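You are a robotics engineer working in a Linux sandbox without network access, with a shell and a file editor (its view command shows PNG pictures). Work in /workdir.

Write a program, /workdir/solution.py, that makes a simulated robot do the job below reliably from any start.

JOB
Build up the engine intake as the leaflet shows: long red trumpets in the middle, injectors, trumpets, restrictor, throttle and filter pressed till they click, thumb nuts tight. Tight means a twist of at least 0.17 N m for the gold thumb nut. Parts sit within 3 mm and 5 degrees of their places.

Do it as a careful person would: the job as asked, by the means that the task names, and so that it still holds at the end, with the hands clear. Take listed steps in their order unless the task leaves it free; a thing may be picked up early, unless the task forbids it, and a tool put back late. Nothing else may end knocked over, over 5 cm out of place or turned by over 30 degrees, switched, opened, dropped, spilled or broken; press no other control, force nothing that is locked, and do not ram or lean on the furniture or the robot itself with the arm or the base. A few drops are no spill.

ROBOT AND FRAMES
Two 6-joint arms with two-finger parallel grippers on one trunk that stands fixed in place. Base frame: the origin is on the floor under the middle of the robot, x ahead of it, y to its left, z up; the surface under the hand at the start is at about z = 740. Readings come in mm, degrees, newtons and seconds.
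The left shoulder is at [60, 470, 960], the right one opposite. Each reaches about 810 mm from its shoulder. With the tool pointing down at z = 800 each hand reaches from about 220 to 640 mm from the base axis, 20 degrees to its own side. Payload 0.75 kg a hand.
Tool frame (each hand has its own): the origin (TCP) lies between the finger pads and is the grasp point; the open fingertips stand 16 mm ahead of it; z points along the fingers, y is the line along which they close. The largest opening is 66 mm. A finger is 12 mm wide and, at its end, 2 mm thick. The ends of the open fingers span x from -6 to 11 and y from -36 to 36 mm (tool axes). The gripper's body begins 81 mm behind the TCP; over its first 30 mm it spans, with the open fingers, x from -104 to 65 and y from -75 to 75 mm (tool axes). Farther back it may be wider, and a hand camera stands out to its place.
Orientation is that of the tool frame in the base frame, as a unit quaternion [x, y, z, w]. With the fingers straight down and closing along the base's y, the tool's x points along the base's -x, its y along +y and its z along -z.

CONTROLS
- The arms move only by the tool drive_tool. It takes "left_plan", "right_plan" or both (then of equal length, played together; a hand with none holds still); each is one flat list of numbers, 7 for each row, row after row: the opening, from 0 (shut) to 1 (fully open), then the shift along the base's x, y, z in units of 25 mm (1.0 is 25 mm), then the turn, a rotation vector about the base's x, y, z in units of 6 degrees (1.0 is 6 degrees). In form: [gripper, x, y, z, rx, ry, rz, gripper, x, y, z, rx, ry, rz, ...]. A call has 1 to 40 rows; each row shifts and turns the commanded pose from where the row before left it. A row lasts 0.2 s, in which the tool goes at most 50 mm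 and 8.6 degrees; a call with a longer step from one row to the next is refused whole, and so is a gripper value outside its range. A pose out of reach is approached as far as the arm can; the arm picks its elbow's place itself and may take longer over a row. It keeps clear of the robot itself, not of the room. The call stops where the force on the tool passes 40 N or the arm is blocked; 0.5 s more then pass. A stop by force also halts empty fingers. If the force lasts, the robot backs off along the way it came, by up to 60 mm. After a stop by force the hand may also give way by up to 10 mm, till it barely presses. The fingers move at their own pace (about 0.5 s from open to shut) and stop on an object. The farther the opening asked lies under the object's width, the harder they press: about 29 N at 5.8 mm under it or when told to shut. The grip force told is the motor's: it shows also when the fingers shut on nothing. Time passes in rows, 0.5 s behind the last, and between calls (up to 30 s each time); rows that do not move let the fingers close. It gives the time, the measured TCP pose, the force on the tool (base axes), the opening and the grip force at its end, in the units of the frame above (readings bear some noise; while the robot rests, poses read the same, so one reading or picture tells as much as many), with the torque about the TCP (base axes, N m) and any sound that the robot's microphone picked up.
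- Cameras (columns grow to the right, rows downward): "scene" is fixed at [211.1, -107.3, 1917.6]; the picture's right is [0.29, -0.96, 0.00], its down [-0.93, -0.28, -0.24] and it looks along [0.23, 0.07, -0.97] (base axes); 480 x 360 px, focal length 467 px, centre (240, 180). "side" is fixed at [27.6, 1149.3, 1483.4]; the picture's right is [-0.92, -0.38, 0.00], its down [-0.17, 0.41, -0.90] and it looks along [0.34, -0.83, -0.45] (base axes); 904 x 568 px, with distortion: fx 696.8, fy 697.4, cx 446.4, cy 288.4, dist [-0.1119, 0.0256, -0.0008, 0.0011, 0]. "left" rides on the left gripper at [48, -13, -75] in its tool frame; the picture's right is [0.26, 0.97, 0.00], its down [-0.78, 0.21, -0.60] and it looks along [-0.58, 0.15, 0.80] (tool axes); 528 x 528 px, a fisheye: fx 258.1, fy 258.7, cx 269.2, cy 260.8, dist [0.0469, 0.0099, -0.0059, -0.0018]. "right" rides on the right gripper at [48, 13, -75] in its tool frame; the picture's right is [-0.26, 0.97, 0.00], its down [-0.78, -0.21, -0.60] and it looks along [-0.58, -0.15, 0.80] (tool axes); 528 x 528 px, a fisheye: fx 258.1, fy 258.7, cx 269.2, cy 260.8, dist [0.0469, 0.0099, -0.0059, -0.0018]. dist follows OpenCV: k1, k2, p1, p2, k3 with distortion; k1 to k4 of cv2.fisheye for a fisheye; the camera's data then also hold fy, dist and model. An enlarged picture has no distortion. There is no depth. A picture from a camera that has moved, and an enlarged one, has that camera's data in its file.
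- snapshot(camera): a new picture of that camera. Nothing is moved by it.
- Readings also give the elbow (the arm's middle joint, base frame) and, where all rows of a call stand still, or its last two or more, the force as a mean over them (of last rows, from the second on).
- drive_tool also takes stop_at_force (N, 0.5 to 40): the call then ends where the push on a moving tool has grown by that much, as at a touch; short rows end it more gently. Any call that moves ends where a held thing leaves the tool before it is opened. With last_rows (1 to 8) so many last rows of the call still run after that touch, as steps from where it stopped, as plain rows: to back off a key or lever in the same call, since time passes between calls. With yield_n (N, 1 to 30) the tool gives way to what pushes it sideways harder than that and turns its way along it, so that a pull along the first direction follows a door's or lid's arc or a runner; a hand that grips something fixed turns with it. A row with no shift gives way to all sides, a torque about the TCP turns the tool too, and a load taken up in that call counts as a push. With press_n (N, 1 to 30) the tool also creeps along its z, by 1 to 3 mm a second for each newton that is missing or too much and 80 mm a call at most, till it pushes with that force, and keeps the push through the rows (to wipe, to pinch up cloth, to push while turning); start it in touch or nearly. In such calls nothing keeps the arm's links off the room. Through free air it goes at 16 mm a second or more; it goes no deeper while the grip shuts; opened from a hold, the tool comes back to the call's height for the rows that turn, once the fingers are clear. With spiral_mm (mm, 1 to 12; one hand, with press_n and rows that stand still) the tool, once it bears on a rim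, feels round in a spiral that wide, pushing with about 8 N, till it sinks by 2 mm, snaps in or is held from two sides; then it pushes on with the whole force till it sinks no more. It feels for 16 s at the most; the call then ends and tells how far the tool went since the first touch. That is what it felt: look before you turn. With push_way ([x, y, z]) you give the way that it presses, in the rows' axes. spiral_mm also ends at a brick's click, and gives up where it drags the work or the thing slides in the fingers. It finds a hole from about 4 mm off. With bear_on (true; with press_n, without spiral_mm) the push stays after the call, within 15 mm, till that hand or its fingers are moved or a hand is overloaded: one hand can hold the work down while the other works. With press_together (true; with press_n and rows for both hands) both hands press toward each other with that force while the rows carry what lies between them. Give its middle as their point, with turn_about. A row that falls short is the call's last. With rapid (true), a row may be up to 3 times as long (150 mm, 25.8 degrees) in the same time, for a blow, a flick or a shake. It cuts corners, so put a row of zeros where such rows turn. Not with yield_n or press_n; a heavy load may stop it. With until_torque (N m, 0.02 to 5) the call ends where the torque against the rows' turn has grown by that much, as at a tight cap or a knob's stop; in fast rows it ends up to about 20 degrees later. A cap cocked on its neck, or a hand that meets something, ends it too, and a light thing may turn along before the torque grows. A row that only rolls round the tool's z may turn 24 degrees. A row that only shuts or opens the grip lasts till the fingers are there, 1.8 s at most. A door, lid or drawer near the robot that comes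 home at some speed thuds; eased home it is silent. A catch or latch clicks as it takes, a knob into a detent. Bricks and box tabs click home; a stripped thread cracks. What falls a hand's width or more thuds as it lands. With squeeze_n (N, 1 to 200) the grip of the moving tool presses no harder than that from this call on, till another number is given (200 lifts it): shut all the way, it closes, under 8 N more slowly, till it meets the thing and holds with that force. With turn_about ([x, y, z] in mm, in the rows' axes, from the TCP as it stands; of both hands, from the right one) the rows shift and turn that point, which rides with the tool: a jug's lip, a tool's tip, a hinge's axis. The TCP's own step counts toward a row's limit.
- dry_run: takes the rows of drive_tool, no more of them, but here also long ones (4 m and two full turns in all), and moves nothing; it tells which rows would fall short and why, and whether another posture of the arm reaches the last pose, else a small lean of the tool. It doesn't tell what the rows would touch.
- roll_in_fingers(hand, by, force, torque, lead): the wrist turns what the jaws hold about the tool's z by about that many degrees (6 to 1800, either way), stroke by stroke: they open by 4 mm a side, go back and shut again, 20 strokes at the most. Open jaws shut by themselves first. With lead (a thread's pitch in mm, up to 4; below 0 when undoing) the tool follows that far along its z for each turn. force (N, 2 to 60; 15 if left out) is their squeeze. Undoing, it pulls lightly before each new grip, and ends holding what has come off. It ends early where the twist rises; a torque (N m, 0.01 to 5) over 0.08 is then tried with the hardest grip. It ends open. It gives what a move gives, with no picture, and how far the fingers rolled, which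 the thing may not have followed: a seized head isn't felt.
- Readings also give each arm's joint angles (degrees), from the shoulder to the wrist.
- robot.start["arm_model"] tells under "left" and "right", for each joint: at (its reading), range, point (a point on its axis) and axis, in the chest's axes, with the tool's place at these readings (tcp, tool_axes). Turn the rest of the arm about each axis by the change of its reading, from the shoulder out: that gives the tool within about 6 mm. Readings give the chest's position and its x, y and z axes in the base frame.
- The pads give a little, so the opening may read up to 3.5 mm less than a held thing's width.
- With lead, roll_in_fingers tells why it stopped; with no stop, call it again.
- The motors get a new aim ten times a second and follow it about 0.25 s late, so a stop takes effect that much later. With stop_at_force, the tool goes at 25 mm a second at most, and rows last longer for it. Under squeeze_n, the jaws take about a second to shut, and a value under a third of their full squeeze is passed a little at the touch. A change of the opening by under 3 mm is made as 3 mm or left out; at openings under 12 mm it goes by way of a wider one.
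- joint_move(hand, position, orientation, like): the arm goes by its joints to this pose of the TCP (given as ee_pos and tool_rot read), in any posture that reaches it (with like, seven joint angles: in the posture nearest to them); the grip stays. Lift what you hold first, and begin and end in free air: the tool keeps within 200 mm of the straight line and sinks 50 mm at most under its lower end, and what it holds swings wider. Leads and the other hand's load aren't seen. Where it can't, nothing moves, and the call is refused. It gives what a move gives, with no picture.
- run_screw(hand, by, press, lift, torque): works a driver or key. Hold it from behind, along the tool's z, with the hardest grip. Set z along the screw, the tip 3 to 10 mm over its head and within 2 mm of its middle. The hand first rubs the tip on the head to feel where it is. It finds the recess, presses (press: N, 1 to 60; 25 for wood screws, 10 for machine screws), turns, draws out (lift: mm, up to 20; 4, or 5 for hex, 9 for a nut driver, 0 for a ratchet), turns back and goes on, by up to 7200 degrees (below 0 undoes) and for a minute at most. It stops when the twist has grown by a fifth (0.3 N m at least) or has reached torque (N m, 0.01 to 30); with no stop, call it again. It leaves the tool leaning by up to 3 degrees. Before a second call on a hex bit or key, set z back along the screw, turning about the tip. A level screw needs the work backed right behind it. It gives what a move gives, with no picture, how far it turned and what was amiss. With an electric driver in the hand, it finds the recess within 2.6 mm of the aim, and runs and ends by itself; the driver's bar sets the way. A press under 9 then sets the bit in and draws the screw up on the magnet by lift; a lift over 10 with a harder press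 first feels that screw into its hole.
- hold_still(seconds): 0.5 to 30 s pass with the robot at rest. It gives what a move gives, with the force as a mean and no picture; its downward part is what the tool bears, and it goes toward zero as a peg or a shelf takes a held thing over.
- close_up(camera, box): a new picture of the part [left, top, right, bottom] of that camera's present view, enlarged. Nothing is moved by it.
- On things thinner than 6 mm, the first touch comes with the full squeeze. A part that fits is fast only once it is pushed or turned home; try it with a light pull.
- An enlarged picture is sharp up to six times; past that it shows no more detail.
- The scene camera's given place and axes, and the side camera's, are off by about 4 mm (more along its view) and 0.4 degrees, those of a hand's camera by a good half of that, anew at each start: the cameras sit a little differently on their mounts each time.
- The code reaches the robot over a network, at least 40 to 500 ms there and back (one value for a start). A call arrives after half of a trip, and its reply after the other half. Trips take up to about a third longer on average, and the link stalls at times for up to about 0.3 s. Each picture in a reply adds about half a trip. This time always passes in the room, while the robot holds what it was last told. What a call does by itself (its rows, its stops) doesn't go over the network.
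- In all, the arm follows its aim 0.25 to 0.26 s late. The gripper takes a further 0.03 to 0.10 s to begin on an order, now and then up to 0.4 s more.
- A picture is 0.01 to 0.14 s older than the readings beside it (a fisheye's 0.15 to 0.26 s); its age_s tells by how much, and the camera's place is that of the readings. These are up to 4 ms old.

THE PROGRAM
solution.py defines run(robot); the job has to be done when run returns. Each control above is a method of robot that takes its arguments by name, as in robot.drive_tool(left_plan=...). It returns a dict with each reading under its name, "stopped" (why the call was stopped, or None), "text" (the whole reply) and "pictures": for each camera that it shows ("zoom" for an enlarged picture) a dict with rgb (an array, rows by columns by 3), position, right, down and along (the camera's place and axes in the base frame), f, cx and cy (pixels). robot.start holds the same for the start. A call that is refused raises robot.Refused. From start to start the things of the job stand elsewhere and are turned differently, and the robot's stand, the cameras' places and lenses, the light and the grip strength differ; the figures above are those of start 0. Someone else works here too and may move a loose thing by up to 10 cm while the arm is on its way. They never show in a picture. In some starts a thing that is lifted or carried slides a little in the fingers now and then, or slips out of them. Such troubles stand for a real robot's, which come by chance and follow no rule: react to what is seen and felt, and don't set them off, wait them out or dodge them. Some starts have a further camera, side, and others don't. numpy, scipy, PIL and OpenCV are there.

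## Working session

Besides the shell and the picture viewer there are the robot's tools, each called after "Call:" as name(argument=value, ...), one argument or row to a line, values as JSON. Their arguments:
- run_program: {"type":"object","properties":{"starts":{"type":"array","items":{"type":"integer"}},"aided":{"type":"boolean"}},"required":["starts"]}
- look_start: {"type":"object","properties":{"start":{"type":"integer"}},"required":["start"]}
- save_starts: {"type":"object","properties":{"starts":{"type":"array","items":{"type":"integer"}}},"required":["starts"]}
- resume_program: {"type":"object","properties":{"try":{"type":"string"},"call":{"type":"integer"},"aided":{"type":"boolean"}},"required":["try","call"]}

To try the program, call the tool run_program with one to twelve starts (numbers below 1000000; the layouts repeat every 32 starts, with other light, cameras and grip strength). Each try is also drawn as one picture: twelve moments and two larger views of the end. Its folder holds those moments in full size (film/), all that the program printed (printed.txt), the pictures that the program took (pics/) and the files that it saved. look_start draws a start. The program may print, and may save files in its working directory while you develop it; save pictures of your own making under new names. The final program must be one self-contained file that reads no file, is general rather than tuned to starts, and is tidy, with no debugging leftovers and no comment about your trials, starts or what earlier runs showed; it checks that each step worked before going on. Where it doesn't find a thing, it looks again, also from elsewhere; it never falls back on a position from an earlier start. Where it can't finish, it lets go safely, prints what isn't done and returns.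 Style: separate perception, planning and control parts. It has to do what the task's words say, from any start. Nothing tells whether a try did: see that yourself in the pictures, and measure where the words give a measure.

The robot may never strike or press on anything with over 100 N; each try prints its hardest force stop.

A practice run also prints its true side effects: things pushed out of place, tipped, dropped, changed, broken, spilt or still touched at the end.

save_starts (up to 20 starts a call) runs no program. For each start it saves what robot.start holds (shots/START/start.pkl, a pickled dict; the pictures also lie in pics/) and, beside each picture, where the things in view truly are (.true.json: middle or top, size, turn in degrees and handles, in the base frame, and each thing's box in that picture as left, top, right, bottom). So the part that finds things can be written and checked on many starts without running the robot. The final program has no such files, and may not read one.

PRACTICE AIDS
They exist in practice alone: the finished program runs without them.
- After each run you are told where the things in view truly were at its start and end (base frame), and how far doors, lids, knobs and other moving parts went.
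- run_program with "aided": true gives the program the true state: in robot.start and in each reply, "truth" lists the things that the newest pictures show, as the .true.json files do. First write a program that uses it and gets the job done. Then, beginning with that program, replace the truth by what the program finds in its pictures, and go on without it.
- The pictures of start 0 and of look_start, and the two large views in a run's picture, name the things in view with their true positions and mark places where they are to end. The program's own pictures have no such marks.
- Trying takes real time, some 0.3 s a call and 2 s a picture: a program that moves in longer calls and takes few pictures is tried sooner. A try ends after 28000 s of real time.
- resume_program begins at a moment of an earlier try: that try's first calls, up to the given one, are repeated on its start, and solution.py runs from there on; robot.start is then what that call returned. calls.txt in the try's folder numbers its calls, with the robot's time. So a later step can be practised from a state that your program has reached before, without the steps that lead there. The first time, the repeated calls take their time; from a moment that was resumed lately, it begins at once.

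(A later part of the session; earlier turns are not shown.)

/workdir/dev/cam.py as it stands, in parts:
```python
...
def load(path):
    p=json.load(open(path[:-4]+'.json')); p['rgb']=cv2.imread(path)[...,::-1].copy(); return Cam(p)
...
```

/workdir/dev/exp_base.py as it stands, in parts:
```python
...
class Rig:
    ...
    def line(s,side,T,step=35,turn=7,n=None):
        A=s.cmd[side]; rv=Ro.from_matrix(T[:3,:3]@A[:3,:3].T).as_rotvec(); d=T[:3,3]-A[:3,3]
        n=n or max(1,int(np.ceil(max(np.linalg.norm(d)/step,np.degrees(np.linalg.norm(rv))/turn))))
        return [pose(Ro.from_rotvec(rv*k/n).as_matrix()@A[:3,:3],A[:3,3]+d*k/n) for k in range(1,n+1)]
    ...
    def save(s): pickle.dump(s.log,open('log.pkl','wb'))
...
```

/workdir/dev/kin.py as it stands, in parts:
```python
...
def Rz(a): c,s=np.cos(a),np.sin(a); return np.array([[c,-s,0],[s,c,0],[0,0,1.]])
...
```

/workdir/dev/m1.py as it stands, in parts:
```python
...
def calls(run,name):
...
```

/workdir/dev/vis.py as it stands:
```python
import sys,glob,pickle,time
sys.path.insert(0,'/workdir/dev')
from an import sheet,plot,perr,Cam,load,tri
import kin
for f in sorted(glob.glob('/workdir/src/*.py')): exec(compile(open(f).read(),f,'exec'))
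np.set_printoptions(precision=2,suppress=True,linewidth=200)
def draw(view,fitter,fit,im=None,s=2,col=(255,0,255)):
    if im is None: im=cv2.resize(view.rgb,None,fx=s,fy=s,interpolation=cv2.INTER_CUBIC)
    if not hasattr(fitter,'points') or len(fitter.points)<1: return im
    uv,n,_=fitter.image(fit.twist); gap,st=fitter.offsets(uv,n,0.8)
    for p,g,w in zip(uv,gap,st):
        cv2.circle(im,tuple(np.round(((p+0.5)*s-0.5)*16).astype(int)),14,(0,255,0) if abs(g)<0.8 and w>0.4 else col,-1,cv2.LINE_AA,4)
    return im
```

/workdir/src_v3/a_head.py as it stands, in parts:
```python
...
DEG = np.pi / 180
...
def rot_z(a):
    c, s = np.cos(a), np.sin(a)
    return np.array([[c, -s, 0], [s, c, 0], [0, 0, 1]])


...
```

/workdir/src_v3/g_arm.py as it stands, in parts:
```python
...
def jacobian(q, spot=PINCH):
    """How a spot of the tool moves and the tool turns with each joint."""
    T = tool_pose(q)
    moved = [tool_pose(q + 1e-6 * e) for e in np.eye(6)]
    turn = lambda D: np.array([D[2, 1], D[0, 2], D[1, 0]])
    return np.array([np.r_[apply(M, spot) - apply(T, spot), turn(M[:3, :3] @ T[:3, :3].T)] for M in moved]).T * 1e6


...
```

```bash
cd /workdir; cat src/b_solids.py; cat dev/hooks.py dev/x8.py; ls dev; ls runs
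```

```text
# ======================================================================================
# Shapes
# ======================================================================================
def line_samples(a, b, step):
    a, b = np.asarray(a, float), np.asarray(b, float)
    n = max(1, int(length(b - a) / step))
    t = (np.arange(n) + 0.5) / n
    return a + t[:, None] * (b - a), np.tile((b - a) / length(b - a), (n, 1))


def ring_samples(x, y, z, radius, step):
    n = max(12, int(2 * np.pi * radius / step))
    a = np.arange(n) * 2 * np.pi / n
    return (np.c_[x + radius * np.cos(a), y + radius * np.sin(a), np.full(n, z)],
            np.c_[-np.sin(a), np.cos(a), np.zeros(n)])


class Round:
    """A turned solid. Its outer wall and its bore are lists of (radius, height) going up;
    rings are its circular edges that show well."""

    def __init__(self, wall, bore=None, rings=(), at=(0, 0), outline=True):
        self.wall = np.array(wall, float)
        self.bore = None if bore is None else np.array(bore, float)
        self.rings, self.at, self.outline = rings, np.array(at, float), outline
        reach = self.wall[:, 0].max()
        self.low = np.r_[self.at - reach, self.wall[0, 1]]
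        self.high = np.r_[self.at + reach, self.wall[-1, 1]]

    def distance(self, P):
        """Roughly how far points lie outside the solid (negative inside)."""
        r, z = length(P[..., :2] - self.at), P[..., 2]
        side = r - np.interp(z, self.wall[:, 1], self.wall[:, 0])
        if self.bore is not None:
            side = np.maximum(side, np.interp(z, self.bore[:, 1], self.bore[:, 0]) - r)
        return box_distance(side, np.maximum(self.low[2] - z, z - self.high[2]))

    def edges(self, eye, step):
        found = [ring_samples(*self.at, z, r, step) for r, z in self.rings]
        away = eye[:2] - self.at
        for (r0, z0), (r1, z1) in zip(self.wall, self.wall[1:]) if self.outline else ():
            if z1 - z0 < 2:
                continue
            graze = (r0 + (r1 - r0) * (eye[2] - z0) / (z1 - z0)) / max(length(away), 1e-6)
            for sign in (-1, 1) if abs(graze) < 0.95 else ():
                a = np.arctan2(away[1], away[0]) + sign * np.arccos(graze)
                out = np.array([np.cos(a), np.sin(a)])
                found.append(line_samples([*(self.at + r0 * out), z0], [*(self.at + r1 * out), z1], step))
        return found


class Knurl(Round):
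    """A round solid with a hole and a fluted rim; the flutes show only in a fine picture."""

    def __init__(self, radius, depth, flutes, hole, z0, z1):
        super().__init__(cylinder(radius, z0, z1), cylinder(hole, z0, z1), [(hole, z1)], outline=False)
        self.radius, self.depth, self.flutes = radius, depth, flutes

    def distance(self, P):
        return super().distance(P) + self.depth * (length(P[..., :2]) > self.radius / 2)

    def edges(self, eye, step):
        depth, count = (self.depth, 7 * self.flutes) if step < 1.4 else (0.0, int(2 * np.pi * self.radius / step))
        a = np.linspace(0, 2 * np.pi, count, endpoint=False)
        rim = lambda a: (self.radius + depth * np.cos(self.flutes * a))[:, None] * np.c_[np.cos(a), np.sin(a)]
        along = np.c_[rim(a + 1e-3) - rim(a), np.zeros(len(a))]
        return super().edges(eye, step) + [(np.c_[rim(a), np.full(len(a), z)], along / length(along)[:, None])
                                           for z in self.wall[:, 1]]


class Slab:
    """A prism over a convex outline (counter-clockwise), with round holes (x, y, radius).
    levels are the heights at which the outline shows as an edge."""

    def __init__(self, outline, z0, z1, holes=(), levels=None, sparse=1.0):
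        self.outline, self.holes, self.sparse = np.array(outline, float), holes, sparse
        self.levels = (z1,) if levels is None else levels
        along = np.roll(self.outline, -1, 0) - self.outline
        self.normals = np.c_[along[:, 1], -along[:, 0]] / length(along)[:, None]
        self.offsets = (self.normals * self.outline).sum(1)
        self.low, self.high = np.r_[self.outline.min(0), z0], np.r_[self.outline.max(0), z1]

    def distance(self, P):
        side = (P[..., :2] @ self.normals.T - self.offsets).max(-1)
        for x, y, r in self.holes:
            side = np.maximum(side, r - length(P[..., :2] - (x, y)))
        return box_distance(side, np.maximum(self.low[2] - P[..., 2], P[..., 2] - self.high[2]))

    def edges(self, eye, step):
        found = [ring_samples(x, y, self.high[2], r, step) for x, y, r in self.holes]
        for z in self.levels:
            for a, b in zip(self.outline, np.roll(self.outline, -1, 0)):
                found.append(line_samples([*a, z], [*b, z], step * self.sparse))
        return found


class Hull:
    """The convex hull of corners; lines are the pairs of corners that show as edges."""

    def __init__(self, corners, lines=(), sparse=1.0):
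        self.corners, self.lines, self.sparse = np.array(corners, float), lines, sparse
        self.planes = np.unique(ConvexHull(self.corners).equations.round(6), axis=0)
        self.low, self.high = self.corners.min(0), self.corners.max(0)

    def distance(self, P):
        return (P @ self.planes[:, :3].T + self.planes[:, 3]).max(-1)

    def edges(self, eye, step):
        return [line_samples(self.corners[a], self.corners[b], step * self.sparse) for a, b in self.lines]


class Laid:
    """A solid at a pose of its own within a thing."""

    def __init__(self, solid, T):
        self.solid, self.T = solid, T
        corners = apply(T, [solid.low, solid.high])
        self.low, self.high = corners.min(0), corners.max(0)

    def distance(self, P):
        return self.solid.distance(apply(inv(self.T), P))

    def edges(self, eye, step):
        return [(apply(self.T, points), tangents @ self.T[:3, :3].T)
                for points, tangents in self.solid.edges(apply(inv(self.T), eye), step)]


def box_distance(a, b):
    return np.hypot(np.maximum(a, 0), np.maximum(b, 0)) + np.minimum(np.maximum(a, b), 0)


def rectangle(x0, x1, y0, y1):
    return [(x0, y0), (x1, y0), (x1, y1), (x0, y1)]


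def clipped(half_x, half_y, cut_x, cut_y):
    """A rectangle about the origin with its corners cut off."""
    half = [(half_x, cut_y - half_y), (half_x, half_y - cut_y), (half_x - cut_x, half_y), (cut_x - half_x, half_y)]
    return half + [(-x, -y) for x, y in half]


def cylinder(radius, z0, z1):
    return [(radius, z0), (radius, z1)]


class Body:
    """Solids at a pose."""

    def __init__(self, solids, T):
        self.solids, self.T = solids, T

    def distance(self, points, within):
        """How far points lie outside the body; `within` for all that lie farther."""
        P = apply(inv(self.T), points)
        least = np.full(P.shape[:-1], float(within))
        for solid in self.solids:
            near = ((P > solid.low - within) & (P < solid.high + within)).all(-1)
            if near.any():
                least[near] = np.minimum(least[near], solid.distance(P[near]))
        return least



# ---------------- development hooks (never part of the final program)
import pickle, time, os, sys, traceback
np.set_printoptions(precision=2, suppress=True, linewidth=200)
class Spy:
    def __init__(s, robot, first=0):
        s._r=robot; s.start=robot.start; s.Refused=robot.Refused; s.n=first; s.clock=0; s.log=[]; s.out=open('log.txt','w'); s.fits=0; s.t0=time.time()
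    def __getattr__(s, name):
        f=getattr(s._r,name)
        def call(**kw):
            s.n+=1
            r=f(**kw); s.clock=r.get('clock',s.clock)
            s.log.append((s.n,name,kw,{k:v for k,v in r.items() if k!='pictures'}))
            extra=[l.replace('tool went since the first touch','went') for l in r['text'].split('\n') if not l.startswith(('left','right','clock','chest','stopped','stops so'))] if name not in('snapshot','close_up') else []
            if r.get('stopped') or extra: say('  !',name if name!='drive_tool' else '',{k:v for k,v in kw.items() if 'plan' not in k and k!='push_way'},(r.get('stopped') or '').replace('the commanded pose is now the measured one','CMD=MEAS').replace('it sank and bears again, or is held from two sides','SANK').replace('stopped in ',''),extra)
            return r
        return call
SPY=None
def say(*a):
    print('%4d %6.1f'%(SPY.n,SPY.clock),*a,file=SPY.out,flush=True)
def picture(view,fitter=None,fit=None,s=1):
    im=cv2.resize(view.rgb,None,fx=s,fy=s,interpolation=cv2.INTER_CUBIC)
    if fitter is not None and len(getattr(fitter,'points',()))>0:
        uv,n,_=fitter.image(fit.twist); gap,st=fitter.offsets(uv,n,0.8)
        for p,g,w in zip(uv,gap,st):
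            cv2.circle(im,tuple(np.round(((p+0.5)*s-0.5)*16).astype(int)),12,(0,255,0) if abs(g)<0.8 and w>0.4 else (255,0,255),-1,cv2.LINE_AA,4)
    return im
_run=EdgeFitter.run
def _spy_run(self,*a,**k):
    t=time.time(); f=_run(self,*a,**k)
    if self.view.T[2,3]<1500:
        name=next((k.name for k in ALL_KINDS if k.solids is self.solids),'mix').replace(' ','_')
        SPY.fits+=1; os.makedirs('fits',exist_ok=True); tag='fits/%04d_%03d_%s'%(SPY.n,SPY.fits,name)
        cv2.imwrite(tag+'.jpg',picture(self.view,self,f)[...,::-1])
        dump_fit(tag,self,f,name)
        say('  fit',name,'sup %.2f n %d'%(f.support,f.count),f.twist/spread(1,1),'%.1fs'%(time.time()-t))
    return f
def dump_fit(tag,F,f,name):
    v=F.view
    pickle.dump(dict(rgb=cv2.imencode('.png',v.rgb)[1],T=v.T,focal=v.focal,centre=v.centre,fisheye=v.fisheye,name=name,guess=F.guess,sigma=F.sigma,pivot=F.pivot,fit=f.T,step=F.step,
        hiders=[(h.kind.name,h.T) if hasattr(h,'kind') else ([s.corners for s in h.solids if hasattr(s,'corners')],h.T) for h in F.hiders]),open(tag+'.pkl','wb'))
EdgeFitter.run=_spy_run
ALL_KINDS=[v for v in list(globals().values()) if isinstance(v,Kind)]
def plain(o):
    if isinstance(o,Kind): return ('KIND',o.name)
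    return None
class _P(pickle.Pickler):
    def persistent_id(s,o):
        if isinstance(o,Kind): return 'K:'+o.name
        if isinstance(o,Spy): return 'robot'
        if isinstance(o,type) and globals().get(o.__name__) is o and o.__module__==Kind.__module__: return 'C:'+o.__name__
        for k in ALL_KINDS:
            if o is k.solids: return 'S:'+k.name
class _U(pickle.Unpickler):
    def persistent_load(s,p):
        if p=='robot': return SPY
        if p[0]=='C': return globals()[p[2:]]
        k=next(k for k in ALL_KINDS if k.name==p[2:]); return k if p[0]=='K' else k.solids
def checkpoint(job,name):
    SPY.hold_still(seconds=0.5)
    _P(open('cp_%s.pkl'%name,'wb')).dump((SPY.n,job,FIRST)); say('CHECKPOINT',name)
def restore(path):
    global FIRST
    n,job,FIRST=_U(open(path,'rb')).load(); SPY.n=n; r=SPY.start; SPY.start=FIRST
    for a in job.arms: a.take(r)
    return job
def run(robot):
    global SPY,FIRST
    SPY=Spy(robot); FIRST=robot.start
    try: main(SPY)
    except Exception: say(traceback.format_exc()); print(traceback.format_exc()[-900:])
    finally: pickle.dump(SPY.log,open('calls.pkl','wb')); print('real %.0fs'%(time.time()-SPY.t0))
def keep(view,name):
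    os.makedirs('keep',exist_ok=True); cv2.imwrite('keep/%04d_%s.png'%(SPY.n,name),view.rgb[...,::-1])
    pickle.dump((view.T,view.focal,view.centre,view.fisheye),open('keep/%04d_%s.pkl'%(SPY.n,name),'wb'))
def side_zoom(X,half,name):
    p=SPY.start['pictures'].get('side')
    if p is None: return
    v=View.of(p); P=apply(inv(v.T),X); x=P[:2]/P[2]; r2=x@x; uv=x*(1+p['dist'][0]*r2+p['dist'][1]*r2*r2)*v.focal+v.centre; h=half*v.focal[0]/P[2]
    keep(View.of(SPY.close_up(camera='side',box=[float(a) for a in (uv[0]-h,uv[1]-h*.63,uv[0]+h,uv[1]+h*.63)])['pictures']['zoom']),name)
def main(robot):
    job=Job(robot); job.prepare(); checkpoint(job,'cal'); steps(job)
a1.py
a2.py
an.py
b1.py
bundle.py
cam.py
e1.py
e2.py
e3.py
e4.py
e5.py
exp_base.py
fl.py
hooks.py
k1.py
k2.py
kin.py
lg.sh
m1.py
m2.py
mos.py
p1.py
p2.py
p3.py
prof.py
s1.py
s2.py
sh.py
st.py
t1.py
t10.py
t11.py
t12.py
t13.py
t14.py
t15.py
t16.py
t17.py
t18.py
t19.py
t2.py
t3.py
t4.py
t5.py
t6.py
t7.py
t8.py
t9.py
vis.py
x1.py
x2.py
x3.py
x4.py
x5.py
x6.py
x7.py
x8.py
x9.py
xlib.py
002_start0
003_start2
004_start0
005_start0
006_start0
007_start0
007_start1
007_start10
007_start11
007_start2
007_start3
007_start4
007_start5
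007_start6
007_start7
007_start8
007_start9
008_start0
009_start0
009_start1
009_start2
010_start0
011_start0
012_start0
013_start0
014_start0
015_start0
016_start0
017_start0
018_start0
019_start0
020_start0
020_start1
021_start1
022_start1
023_start1
024_start1
025_start0
025_start1
025_start2
025_start3
025_start5
025_start6
```

```bash
cd /workdir; cat dev/xlib.py dev/x9.py dev/lg.sh dev/st.py dev/m1.py; python dev/st.py 025 | head -150
```

```text
JOB=None; SEAT=None
def state(arm,tag=''):
    T=arm.tool; say(tag,arm.name[0],'pinch',apply(inv(JOB.bench.jig.T),apply(T,PINCH)).round(1),'h %.0f l %.0f'%(heading_of(T)/DEG,lean_of(T)/DEG),'F',arm.force.round(),'Mz',arm.moment[2],'open',arm.opening)
def rel(T,seat):
    D=inv(JOB.bench.jig.T@seat.T)@T; return np.r_[D[:3,3],D[0,2]/DEG,D[1,2]/DEG,wrap(yaw_of(D),seat.kind.period or 7)/DEG*bool(seat.kind.period)].round(1)
def where(arm,seat,tag):
    say(tag,'off',rel(arm.tool@arm.in_tool,seat),'F',arm.force.round(),'open',arm.opening)
def truth(name,near=None):
    r=SPY.log[-1][3].get('truth')
    if r is None: return ''
    r=r['things'] if isinstance(r,dict) else r
    L=[t for t in r if name in t['name']]
    if near is not None and L: L=[min(L,key=lambda t:length(np.array(t['centre'])-near))]
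    return ['T %s z%s yaw %s tilt %s'%(t['centre'][:2],t.get('foot_top_z'),t.get('yaw'),t.get('tilt')) for t in L]
TRUE_NAME={'fuel rail':'fuel rail','thumb nut':'nut','short trumpet':'short','long trumpet':'long','plenum cover':'cover','air filter':'filter'}
def true_of(thing,T=None): return truth(TRUE_NAME.get(thing.kind.name,thing.kind.name),apply(thing.T if T is None else T,(0,0,thing.kind.height/2)))
def after(cls,name,hook,before=None):
    f=getattr(cls,name)
    def g(s,*a,**k):
        if before: before(s,*a,**k)
        r=f(s,*a,**k)
        if hook: hook(r,s,*a,**k)
        return r
    setattr(cls,name,g)
def _seat(s,seat):
    global SEAT,JOB
    SEAT=seat; JOB=s; say('=====',seat.kind.name,seat.T[:3,3])
def _mis(self,*a):
    Exception.__init__(self,*a); say('MISHAP',*a); print(SPY.n,'MISHAP',*a)
Mishap.__init__=_mis
after(Job,'install',None,_seat)
after(Planner,'next_move',lambda m,s,*a: say('PLAN','%.1f'%m.cost,*((m.arm.name,'lean %.0f pick %.0f place %.0f'%(lean_of(m.pick)/DEG,heading_of(m.pick)/DEG,heading_of(m.place)/DEG),m.thing.T[:2,3].round(),m.goal[:3,3].round()) if m.arm else ())))
after(Job,'hover',lambda g,s,m,seat:(say('goal',rel(g,seat)) if seat.host else 0))
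after(Arm,'dip',None,lambda arm,*a,**k: where(arm,SEAT,'hover') if arm.load and arm.load.seat else state(arm,'hover'))
after(Job,'aim',lambda r,s,arm,*a: where(arm,SEAT,'AIM %s'%r) if arm.load.seat else say('AIM',r))
after(Arm,'settle',lambda r,arm,*a,**k: None if r else say('UNSETTLED',(arm.q/DEG).round()))
after(Job,'stroke',lambda r,s,*a: (say('stroke',r,' '.join(SEG)),SEG.clear()))
SEG=[]
after(Job,'lower',lambda r,s,arm,goal,*a:where(arm,SEAT,'low %s'%r) if goal[2,3]>TABLE_Z+8 else say('down',arm.offset(goal).round(1)))
after(Arm,'push',lambda r,arm,force,*a,**k: (where(arm,SEAT,'push %d'%force) if arm.load else state(arm,'PUSH %d'%force)) if force else None)
after(Bench,'check_load',lambda r,s,arm,*a:say('load',twist_of(inv(pose(p=PINCH))@arm.in_tool@pose(p=(0,0,GRIPS[arm.load.kind].height)))[:3].round(1),'tilt %.1f'%(tilt_of(arm.load.T)/DEG),'open',arm.opening,*true_of(arm.load)))
after(Bench,'inspect',lambda f,s,arm,thing,*a: say('SEEN',thing.kind.name,'%.2f'%f.support,rel(f.T,thing.seat),*true_of(thing,f.T)) if thing.seat else None)
after(Bench,'survey',lambda r,s: say('SURVEY',{k.name[:5]:len(s.loose(k)) for k in (INJECTOR,*LOOSE_KINDS)}))
after(Arm,'swing',lambda r,arm,point,*a,**k: SEG.append('[%.2f %.1f z%.1f o%.1f%s]'%(arm.moment[2],length((apply(arm.tool,PINCH)-point)[:2]),apply(arm.tool,PINCH)[2]-point[2],arm.opening,'' if r else ' STOP')) if k else None)
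_ps=plan_strokes
def plan_strokes(*a):
    r=_ps(*a); say('STROKES',r[0].name,np.array(r[1:])/DEG); return r
def steps(job,first=0,last=10):
    global JOB
    JOB=job
    try:
        for name,seats in LEAFLET_STEPS[first:last]:
            job.do_step(name,seats); checkpoint(job,name.replace(' ','_'))
    except Trouble as t: say('TROUBLE',t); print('TROUBLE',t)
    job.empty_hands(); print('done',len(job.done),'clock',SPY.clock)
def main(robot):
    global DITHER
    job=Job(robot); job.look_round(); rng=np.random.default_rng(0); out=[]
    for arm,P,h,l in ((job.arms[0],[424,-18,900.],-6,45),(job.arms[1],[520,-60,920.],40,30)):
        job.make_room(arm)
        T0=hand_pose(np.array(P),h*DEG,l*DEG); job.travel(arm,shifted(T0,30*UP),20)
        for trial in range(20):
            d=(1.5,3)[trial%2]; DITHER=np.eye(6)[5]*d*DEG
            T=shifted(T0,rng.normal(size=3)*3); arm.slide(shifted(T,16*UP+rng.normal(size=3)*1.5),8)
            def miss(G):
                e=apply(arm.tool,PINCH)-apply(G,PINCH); w=jacobian(arm.q)[:3,1]; return np.r_[(e-w/w[2]*e[2])[:2],e[2]]
            time.sleep(3); H=arm.above(T,5.5)
            arm.slide(H,5); e0=miss(H); n=SPY.n
            arm.settle(H,0.6,2.5); e1=miss(H); n=SPY.n-n
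            arm.dip(5.5+e1[2]+3); e2=miss(T)
            out.append((arm.name,d,e0,n,e1,e2))
    pickle.dump(out,open('id.pkl','wb'))
    for name in ('left','right'):
        for d in (1.5,3):
            r=[o for o in out if o[:2]==(name,d)]; f=lambda k:'%s+-%s'%(np.mean([o[k] for o in r],0).round(1),np.std([o[k] for o in r],0).round(1))
            print(name,d,f(2),np.mean([o[3] for o in r]),f(4),f(5))
#!/bin/bash
# lg.sh run start a b [pattern]
grep -v ' fit ' /workdir/runs/$1_start$2/log.txt | awk -v a=$3 -v b=$4 '$1>=a && $1<=b' | grep -E "${5:-.}" | sed -E 's/^ *([0-9]+) +[0-9.]+ /\1 /; s/ +/ /g; s/\[ /[/g; s/\.0([],  ])/\1/g; s/ \(the readings are from after the stop\)//; s/the force on the tool passed its limit at/FORCE/' | cut -c1-150
import sys,re,glob
# summary of presses / pecks per part for runs
for f in sorted(glob.glob('/workdir/runs/%s_start*/log.txt'%sys.argv[1])):
    print(f.split('/')[-2]); line=''; last=''
    for l in open(f):
        if ' fit ' in l: continue
        w=l.split()
        if len(w)<3: continue
        if w[2]=='=====':
            if line: print('  ',line)
            line='%s %s:'%(w[0],w[3][:5]); strokes=0
        elif w[2]=='PLAN' and len(w)>6: line+=' %s%s'%(w[4][0],w[6])
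        elif w[2]=='AIM': line+=' +' if w[3]=='True' else ' -'
        elif w[2] in('push','PUSH') and int(w[3])>=8: line+=' %s%s'%(w[2][0],w[3])
        elif 'snap' in l: line+=' *'
        elif w[2]=='UNSETTLED': line+=' U'
        elif w[2]=='MISHAP': line+=' <%s>'%' '.join(w[-3:])
        elif w[2]=='stroke': line+='!' if w[3]=='True' else '.'
        elif w[2]=='STROKES': line+=' S%s%s '%(w[3][0],re.findall(r'[\d.]+',l.split('[')[1])[0])
        if 'passed its limit' in l: line+=' F'
    print('  ',line)
from vis import *
def calls(run,name):
    L=pickle.load(open(f'/workdir/runs/{run}/calls.pkl','rb')); sh=np.array([60,470.*(1 if name=='left' else -1),960])
    out=[]; cmd=None; last=None
    for n,f,kw,r in L:
        if name+'_ee_pos' not in r: continue
        T=pose(Rotation.from_quat(r[name+'_tool_rot']).as_matrix(),np.array(r[name+'_ee_pos'])-sh); q=joint_angles(T)
        if cmd is None: cmd=T; last=q; continue
        rows=np.reshape(kw.get(name+'_plan',[]),(-1,7))
        if not len(rows): continue
        path=[joint_angles(cmd)]
        for w in rows: cmd=pose(rot_of(w[4:]*6*DEG)@cmd[:3,:3],cmd[:3,3]+25*w[1:4]); path.append(joint_angles(cmd))
        if r['stopped']: cmd=T
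        out.append(dict(n=n,q=q,q0=last,c=joint_angles(cmd),c0=path[0],path=np.array(path),stopped=r['stopped'],rows=len(rows),F=np.array(r[name+'_force']),M=np.array(r[name+'_moment']),T=T,cmd=cmd,opening=r[name+'_opening'])); last=q
    return out
if __name__=='__main__':
    for d in calls(sys.argv[1],sys.argv[2]):
        if int(sys.argv[3])<=d['n']<=int(sys.argv[4]):
            print(d['n'],d['rows'],'dc',(d['c']-d['c0'])/DEG,'dq',(d['q']-d['q0'])/DEG,'q-c',(d['q']-d['c'])/DEG,'S' if d['stopped'] else '')
025_start0
   41 injec: r45 - + * p8
   72 injec: r45 U U + p8 p14 * p20
   107 injec: l45 + p8 * p14
   132 injec: r45 + p8 p14 * p20
   159 pilla: l45 U - +
   202 pilla: l40 +
   227 fuel: r20 U +
   257 thumb: r25 + Sr0. ..............!!!
   482 thumb: l25 + Sl30. ................ U..!!.!!!
   770 short: r45 <in the fingers> +
   803 short: r45 U + p8 U P8 * P14
   848 long: r35 U + + p8 P8 * P14
   898 long: r25 + p8 P8 * P14
   933 short: r20 U + p8 P8 P14 * P20
   974 plenu: l50 F F F F U + F F F U +
   1032 thumb: r35 U + Sr35. ...................!.!.!!!
   1333 thumb: l30 <where it was>
   1346 thumb: l30 + Sl45. .........................!....!......!....!.!!.... U..! <didn't get tight>
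   1887 thumb: Sl45. .!!........!!!
   2030 restr: r35 U + p8 U P8 P14 P20 P25 P29 F P32 <restrictor didn't click>
   2092 restr: P8 P14 P20 P25 P29 P32 <restrictor didn't click>
   2116 restr: U P8 * P14
   2135 throt: r40 + p8 P8 P14 P20 * P25
   2176 air: r40 U + p8 P8 * P14
025_start1
   40 injec: r45 + + * p8
   72 injec: l45 + p8 * p14
   95 injec: l45 + p8 * p14
   119 injec: l45 + p8 p14 * p20
   149 pilla: l25 U +
   178 pilla: l15 +
   202 fuel: l25 +
   230 thumb: l25 - - - + Sr0. ...............!!!!!!
   524 thumb: l10 <where it was>
   536 thumb: l20 - + Sl0. ...!.......!...!!!
   780 short: r45 U + p8 P8 * P14
   821 long: l35 U + p8 P8 * P14
   865 long: r25 + p8 P8 P14 * P20
   906 short: r20 + p8 P8 * P14
   944 plenu: l35 U +
   977 thumb: l40 - - + Sr40. ..!.........!!..!. F!!!
   1239 thumb: l20 - - - + Sl25. .................!!!
   1489 restr: r35 U + p8 P8 P14 P20 P25 P29 F P32 <restrictor didn't click>
   1544 restr: P8 * P14
   1560 throt: r35 U + p8 U P8 P14 P20 P25 * F P29
   1609 air: r40 U + + p8 <in its place>
   1664 air: <filter was found>
   1672 air: <filter was found>
   1680 air: <filter was found>
   1688 air: <filter was found>
   1696 air: <filter was found>
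025_start2
   41 injec: l45 + * p8
   67 injec: l45 U + p8 * p14
   95 injec: r45 + p8 * p14
   122 injec: l45 + p8 * p14
   150 pilla: l40 + - - +
   210 pilla: l20 +
   234 fuel: l30 +
   260 thumb: r30 + Sr25. ................!!!
   494 thumb: l15 U - - - - - - - <doesn't go in> +
   606 thumb: l15 + Sl20. ................!!.!!!
   879 short: r10 U + l20 + p8 P8 * P14
   946 long: l45 - + p8 U P8 * P14
   998 long: r30 + p8 P8 P14 P20 F P25 P29 F P32 <trumpet didn't click>
   1050 long: P8 P14 P20 F P25 F P29 F P32 <trumpet didn't click>
   1074 long: P8 P14 P20 F P25 F P29 F P32 <trumpet didn't click>
   1099 long: P8 P14 P20 P25 P29 F P32 <trumpet didn't click>
   1127 long: P8 P14 P20 P25 P29 F P32 <trumpet didn't click>
   1153 long: P8 P14 P20 P25 P29 F P32 <trumpet didn't click>
025_start3
   41 injec: l45 + p8 * p14
   68 injec: r45 + p8 * p14
   96 injec: r45 + p8 * p14
   119 injec: l45 + p8 * p14
   149 pilla: l30 +
   173 pilla: l35 +
   201 fuel: l15 - U +
   242 thumb: l25 U + Sr10. ..............!!!
   469 thumb: l15 + Sl0. ...............!!!
   698 short: r10 U + l20 + p8 P8 * P14
   760 long: r40 + p8 P8 * P14
   794 long: r25 + p8 U P8 P14 * P20
   832 short: r25 + p8 U P8 P14 * P20
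   872 plenu: l35 +
   898 thumb: l40 + Sr40. ...................!...!!!
   1198 thumb: l20 - + Sl35. ................!.!.!!.!!!
   1528 restr: r35 + p8 P8 P14 P20 P25 P29 P32 <restrictor didn't click>
   1584 restr: P8 P14 * P20
   1598 throt: r40 <left the fingers>
   1621 throt: r50 + p8 P8 P14 P20 P25 P29 P32 <throttle didn't click>
   1675 throt: P8 P14 P20 P25 <throttle didn't click>
   1702 throt: P8 P14 P20 F P25 P29 F P32 <throttle didn't click>
   1728 throt: P8 P14 P20 P25 P29 F P32 <throttle didn't click>
   1754 throt: P8 P14 P20 F P25 P29 F P32 <throttle didn't click>
025_start5
   41 injec: r45 + p8 * p14
   64 injec: l45 + p8 * p14
   92 injec: l45 + * p8
   117 injec: l45 + p8 * p14
   143 pilla: l35 +
   168 pilla: l20 +
   195 fuel: l25 U +
   225 thumb: r30 - + Sr30. ........... U.....!!!
   476 thumb: l15 U U + Sl15. ...............!!!
   715 short: r15 + l20 U + p8 P8 * P14
   774 long: r45 + p8 P8 * P14
   813 long: r35 U + + p8 P8 * P14
   864 short: r25 U + p8 P8 P14 * P20
   905 plenu: l40 U + +
   949 thumb: l45 + Sr45. ........................!!!
   1230 thumb: l25 + Sl40. .......... U!.............!.!!!
   1557 restr: r45 - U - - + p8 U P8 P14 * P20
   1639 throt: r45 + p8 U P8 P14 * P20
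   1681 air: r50 + p8 U P8 * P14
025_start6
   40 injec: r45 + p8 * p14
   64 injec: l45 U - + p8 * p14
   101 injec: l45 + p8 * p14
   126 injec: l45 + p8 p14 * p20
   153 pilla: l35 U - U - +
   208 pilla: l20 U - U - U +
   269 fuel: l25 - - U +
   320 thumb: l35 - + Sr25. ................!!!
   568 thumb: l10 + Sl15. ..............!!!
   785 short: l40 - U - + p8 P8 P14 * P20
   842 long: r45 + p8 P8 * P14
   877 long: r35 <where it was>
   888 long: r35 + p8 P8 P14 * P20
   926 short: r20 + p8 P8 * P14
   962 plenu: l40 <left the fingers>
   981 plenu: l40 +
   1007 thumb: l45 U + Sr45. ........................!!..!...!.!.!.!!!
   1434 thumb: l25 + Sl40. ........................!!!
   1744 restr: r45 U + p8 U P8 * P14
   1791 throt: r45 + p8 P8 P14 <throttle didn't click>
   1833 throt: P8 P14 P20 F P25 F P29 F P32 <throttle didn't click>
   1857 throt: P8 * P14
   1873 air: r50 U + p8 U P8 * P14
```

```bash
cd /workdir/dev; cat vis.py | head -60; cat > m3.py <<'E'
from m1 import *
import glob
rows=[]
for run in sorted(glob.glob('/workdir/runs/025_start*')):
    for name in('left','right'):
        C=calls(run.split('/')[-1],name)
        for a,d in zip(C,C[1:]):
            if d['stopped'] or a['stopped']: continue
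            dc=(d['c']-d['c0'])/DEG; dq=(d['q']-d['q0'])/DEG
            if d['rows']==3 and np.abs(dc).max()<4 and np.abs(dc).max()>0.01:
                rows.append(np.r_[dc,dq,(a['c']-a['c0'])/DEG,(a['q']-a['q0'])/DEG,d['q']/DEG])
R=np.array(rows); print(len(R)); np.save('/workdir/tmp/small.npy',R)
im=np.full((800,1200,3),255,np.uint8)
for j in range(6):
    ox,oy=(j%3)*400+200,(j//3)*400+200; s=100
    cv2.line(im,(ox-190,oy),(ox+190,oy),(0,0,0));cv2.line(im,(ox,oy-190),(ox,oy+190),(0,0,0));cv2.line(im,(ox-190,oy+190),(ox+190,oy-190),(200,200,200))
    for r in R:
        x,y=r[j],r[6+j]
        if abs(x)<1.9 and abs(y)<1.9: cv2.circle(im,(int(ox+x*s),int(oy-y*s)),1,(0,0,255) if r[j]*r[18+j]<0 else (255,0,0),-1)
cv2.imwrite('/workdir/tmp/a.png',im)
E
python m3.py
```

```text
import sys,glob,pickle,time
sys.path.insert(0,'/workdir/dev')
from an import sheet,plot,perr,Cam,load,tri
import kin
for f in sorted(glob.glob('/workdir/src/*.py')): exec(compile(open(f).read(),f,'exec'))
np.set_printoptions(precision=2,suppress=True,linewidth=200)
def draw(view,fitter,fit,im=None,s=2,col=(255,0,255)):
    if im is None: im=cv2.resize(view.rgb,None,fx=s,fy=s,interpolation=cv2.INTER_CUBIC)
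    if not hasattr(fitter,'points') or len(fitter.points)<1: return im
    uv,n,_=fitter.image(fit.twist); gap,st=fitter.offsets(uv,n,0.8)
    for p,g,w in zip(uv,gap,st):
        cv2.circle(im,tuple(np.round(((p+0.5)*s-0.5)*16).astype(int)),14,(0,255,0) if abs(g)<0.8 and w>0.4 else col,-1,cv2.LINE_AA,4)
    return im
1953
```

View /workdir/tmp/a.png

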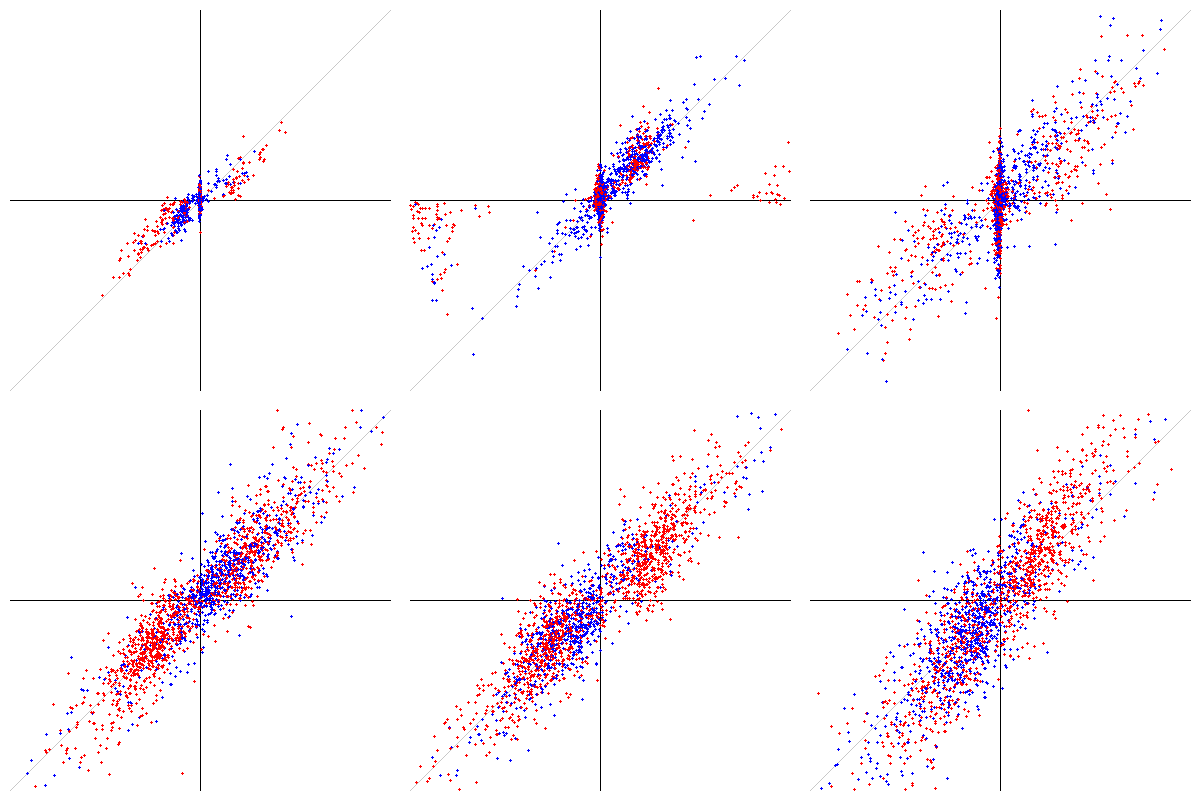

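```bash
cd /workdir/dev; cat > m4.py <<'E'
from vis import *
R=np.load('/workdir/tmp/small.npy')
dc,dq,pc,pq,q=R[:,:6],R[:,6:12],R[:,12:18],R[:,18:24],R[:,24:]
m=np.abs(dc[:,:3]).max(1)<0.05
print(m.sum())
e=(dq-dc)[m]
print('mean',e.mean(0),'std',e.std(0)); print(np.corrcoef(e.T))
E=[]
for ee,qq in zip(e,q[m]):
    J=jacobian(qq*DEG,np.zeros(3)); v=J@(ee*DEG); Rz=rot_z(qq[0]*DEG).T
    E.append(np.r_[Rz@v[:3],Rz@v[3:]/DEG])
E=np.array(E); print('cart',E.mean(0),E.std(0))
for j in (3,4,5):
    A=np.c_[dc[m,j],np.sign(dc[m,j])*(dc[m,j]*pq[m,j]<0),np.sign(dc[m,j])*(dc[m,j]*pq[m,j]>0),np.ones(m.sum())]
    print(j,np.linalg.lstsq(A,dq[m,j],rcond=None)[0])
# radial
D=[]
for c,d,qq,p in zip(dc[m],dq[m],q[m],pq[m]):
    J=jacobian(qq*DEG,np.zeros(3)); Rz=rot_z(qq[0]*DEG).T
    D.append(np.r_[Rz@(J@(c*DEG))[:3],Rz@(J@(d*DEG))[:3],Rz@(J@(p*DEG))[:3]])
D=np.array(D)
for j in range(3):
    A=np.c_[D[:,j],np.sign(D[:,j])*(D[:,j]*D[:,6+j]<0),np.sign(D[:,j])*(D[:,j]*D[:,6+j]>0),np.ones(len(D))]
    x=np.linalg.lstsq(A,D[:,3+j],rcond=None)[0]; print('xyz'[j],x,(D[:,3+j]-A@x).std())
im=np.full((400,1200,3),255,np.uint8)
for j in range(3):
    ox,oy=j*400+200,200; s=50
    cv2.line(im,(ox-190,oy),(ox+190,oy),(0,0,0));cv2.line(im,(ox,oy-190),(ox,oy+190),(0,0,0));cv2.line(im,(ox-190,oy+190),(ox+190,oy-190),(200,200,200))
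    for r in D:
        x,y=r[j],r[3+j]
        if abs(x)<3.9 and abs(y)<3.9: cv2.circle(im,(int(ox+x*s),int(oy-y*s)),1,(0,0,255) if r[j]*r[6+j]<0 else (255,0,0),-1)
cv2.imwrite('/workdir/tmp/a.png',im)
E
python m4.py
```

```text
522
mean [-0.    0.01  0.01 -0.   -0.01 -0.  ] std [0.04 0.09 0.18 0.28 0.26 0.38]
[[ 1.    0.01 -0.01 -0.36 -0.03  0.3 ]
 [ 0.01  1.   -0.63 -0.01  0.38 -0.03]
 [-0.01 -0.63  1.    0.08 -0.58 -0.02]
 [-0.36 -0.01  0.08  1.   -0.11 -0.75]
 [-0.03  0.38 -0.58 -0.11  1.    0.07]
 [ 0.3  -0.03 -0.02 -0.75  0.07  1.  ]]
cart [-0.03 -0.03 -0.13 -0.01  0.01  0.  ] [0.71 0.52 0.89 0.17 0.25 0.24]
3 [ 1.07 -0.03  0.04 -0.01]
4 [ 0.87  0.01  0.06 -0.  ]
5 [ 1.18  0.02  0.01 -0.  ]
x [ 1.04 -0.19  0.21 -0.04] 0.6909677405144006
y [ 0.95 -0.02  0.11 -0.03] 0.5148810226573999
z [ 1.05 -0.33  0.44 -0.06] 0.815232417154483
```

View /workdir/tmp/a.png

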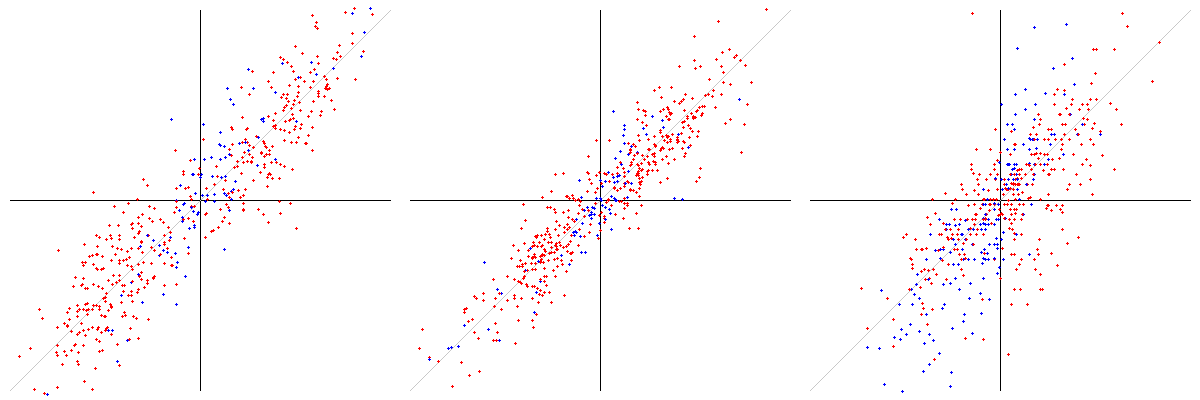

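```bash
cd /workdir; dev/lg.sh 025 0 2050 2135 'PUSH|push|SEEN|hover|snap|FORCE|low|load'; echo; dev/lg.sh 025 1 1510 1560 'PUSH|push|SEEN|hover|snap|FORCE|low|load'; echo; dev/lg.sh 025 3 1550 1598 'PUSH|push|SEEN|hover|snap|FORCE|low|load'
```

```text
2054 hover off [-1.8 2.7 13.6 0.5 -0.9 -0. ] F [-5. -4. -0.] open 42.2
2056 low True off [-0.6 2.4 2.8 0.8 -0.4 -0. ] F [2. 2. 7.] open 42.2
2057 push 5 off [-0.8 1.9 2.4 0.7 -0.2 -0. ] F [1. 0. 9.] open 42.2
2058 load [-0.2 1.4 -0.5] tilt 1.5 open 42.2
2059 push 8 off [-1.7 0.2 1.9 1.5 1.1 -0. ] F [8. 8. 15.] open 42.2
2063 SEEN restrictor 0.75 [-1.6 1.1 2.7 0. 0. -0. ]
2072 hover r pinch [-1.5 1.9 198.6] h 41 l 36 F [3. 3. -2.] Mz -0.01 open 36.0
2074 PUSH 8 r pinch [-4.5 2.9 191.4] h 40 l 35 F [5. 6. 14.] Mz -0.04 open 35.6
2075 PUSH 14 r pinch [-4.5 2. 191.1] h 39 l 34 F [-3. -2. 16.] Mz -0.03 open 35.3
2076 PUSH 20 r pinch [-5. 1.1 190.7] h 39 l 34 F [6. 6. 26.] Mz 0.01 open 35.3
2077 PUSH 25 r pinch [-4.3 0.3 190.5] h 38 l 34 F [9. 9. 31.] Mz -0.03 open 35.3
2078 PUSH 29 r pinch [-4.6 0. 190.3] h 37 l 34 F [4. 4. 34.] Mz -0.01 open 35.0
2079 PUSH 32 r pinch [-5.2 0.5 191.8] h 37 l 34 F [-1. -1. 1.] Mz 0.04 open 35.6
2094 SEEN restrictor 0.71 [-1.3 0.9 2.2 -0.1 0. 0. ]
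2096 hover r pinch [-0.2 1.9 199. ] h 41 l 36 F [1. -0. 3.] Mz -0.03 open 36.0
2098 PUSH 8 r pinch [-2.4 4.1 191.5] h 40 l 35 F [-1. -1. 11.] Mz -0.02 open 35.3
2099 PUSH 14 r pinch [-3.1 2.8 190.9] h 39 l 35 F [-7. -6. 14.] Mz -0.07 open 35.0
2100 PUSH 20 r pinch [-2.6 2.3 190.6] h 39 l 34 F [-4. -4. 21.] Mz -0.06 open 35.0
2101 PUSH 25 r pinch [-3.4 1.3 190.9] h 38 l 34 F [-9. -9. 26.] Mz 0.05 open 35.0
2102 PUSH 29 r pinch [-3.6 0.9 190.7] h 37 l 34 F [3. 2. 33.] Mz 0.07 open 34.7
2103 PUSH 32 r pinch [-3.8 0.8 190.5] h 37 l 34 F [-0. -1. 35.] Mz 0.13 open 34.7
2118 SEEN restrictor 0.72 [-1.4 1. 2.4 -0.1 0. 0. ]
2127 hover r pinch [-0.2 1.4 198.1] h 41 l 36 F [3. 3. -3.] Mz -0.01 open 36.0
2129 PUSH 8 r pinch [1.4 1.8 192.9] h 41 l 35 F [-6. -4. 10.] Mz -0.02 open 36.0
2130 ! {} ['heard: snap']
2130 PUSH 14 r pinch [1.2 1.3 191.7] h 41 l 35 F [9. 8. 20.] Mz -0.09 open 36.0
2134 SEEN restrictor 0.82 [-1.8 1.1 1.4 0.1 0.1 0. ]

1511 hover off [-0.8 1.7 12.6 0.6 -1.3 -0. ] F [-12. -13. -2.] open 42.2
1513 low True off [2.1 2.3 2.6 0.4 -1. -0. ] F [2. 2. 8.] open 41.9
1514 push 5 off [2.1 1.9 2.3 0.3 -0.7 -0. ] F [-4. -4. 8.] open 41.9
1515 load [1.1 0.9 0.6] tilt 4 open 41.9
1516 push 8 off [-0.8 -2.4 2. 2.7 3.2 -0. ] F [0. 0. 13.] open 41.9
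1520 SEEN restrictor 0.73 [-0.1 -0.4 4. -0.2 -0.2 -0. ]
1525 hover r pinch [1.3 0.6 198.4] h 47 l 36 F [1. 1. 3.] Mz 0.01 open 36.0
1527 PUSH 8 r pinch [-1.5 2.2 192.1] h 47 l 35 F [-7. -8. 9.] Mz -0.03 open 35.0
1528 PUSH 14 r pinch [-1.5 1.9 191.7] h 46 l 34 F [-2. -3. 17.] Mz -0.03 open 35.0
1529 PUSH 20 r pinch [-1. 1.2 191.3] h 45 l 34 F [2. 2. 22.] Mz 0 open 34.6
1530 PUSH 25 r pinch [-0.9 0.7 191. ] h 45 l 34 F [5. 4. 28.] Mz 0.12 open 34.6
1531 PUSH 29 r pinch [-1.2 -0.7 191. ] h 44 l 34 F [-3. -4. 30.] Mz 0 open 34.6
1532 PUSH 32 r pinch [-1.5 0.2 192.6] h 44 l 34 F [-6. -6. -1.] Mz 0 open 35.6
1546 SEEN restrictor 0.72 [-0.4 -1.2 2.1 -0.1 0.1 -0. ]
1552 hover r pinch [0.9 -0.1 198.3] h 48 l 36 F [5. 5. -3.] Mz -0.05 open 36.0
1554 PUSH 8 r pinch [2.1 -0. 193.3] h 48 l 36 F [-0. 0. 14.] Mz -0.01 open 36.0
1555 ! {} ['heard: snap']
1555 PUSH 14 r pinch [1.5 -0.3 192.2] h 48 l 35 F [4. 3. 19.] Mz -0.04 open 36.0
1559 SEEN restrictor 0.77 [-0.9 -0.6 1.4 0. 0. -0. ]

1550 push 4 off [-1.5 0.2 2.9 0.8 -0.8 -0. ] F [-4. -5. 2.] open 42.1
1551 low True off [-0.6 1.6 2.7 0.3 -1.1 -0. ] F [-5. -5. 5.] open 42.1
1552 push 5 off [-1. 1.2 2.3 0.1 -0.7 -0. ] F [-2. -0. 9.] open 42.1
1553 load [-0.7 0.8 0.4] tilt 0.7 open 42.1
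1554 push 8 off [-0.7 0.2 2.2 0.1 -0.4 -0. ] F [-1. -1. 9.] open 42.1
1558 SEEN restrictor 0.75 [-0.7 1.3 2.9 -0.1 -0. -0. ]
1564 hover r pinch [0.1 2.3 198.6] h 47 l 36 F [-9. -11. -1.] Mz -0.05 open 35.9
1566 PUSH 8 r pinch [-3.1 4.3 191.7] h 47 l 35 F [3. 4. 14.] Mz 0 open 35.1
1567 PUSH 14 r pinch [-3.2 3.5 191.7] h 46 l 35 F [-9. -10. 15.] Mz 0.01 open 35.1
1568 PUSH 20 r pinch [-2.7 2.6 191.5] h 45 l 34 F [4. 4. 27.] Mz -0.05 open 35.1
1569 PUSH 25 r pinch [-2.7 1.7 191.5] h 45 l 34 F [9. 10. 31.] Mz -0.04 open 35.1
1570 PUSH 29 r pinch [-2.5 1.2 191.4] h 44 l 34 F [3. 2. 33.] Mz 0.02 open 34.8
1571 PUSH 32 r pinch [-2.6 0.6 191.2] h 44 l 34 F [6. 7. 37.] Mz 0 open 34.8
1586 SEEN restrictor 0.79 [-0.4 0.7 2.5 0. 0. -0. ]
1589 hover r pinch [0.2 1.6 196.4] h 48 l 35 F [14. 15. -1.] Mz -0.01 open 35.9
1591 PUSH 8 r pinch [0.9 1.1 193.2] h 48 l 35 F [1. 1. 12.] Mz 0.01 open 35.9
1592 PUSH 14 r pinch [0.3 0.4 192.6] h 47 l 35 F [7. 8. 20.] Mz -0.01 open 35.9
1593 ! {} ['heard: snap']
1593 PUSH 20 r pinch [0.1 0.6 192.1] h 48 l 35 F [6. 5. 23.] Mz 0.04 open 35.9
1597 SEEN restrictor 0.84 [-0.8 1.1 1.4 0.1 0.1 -0. ]
```

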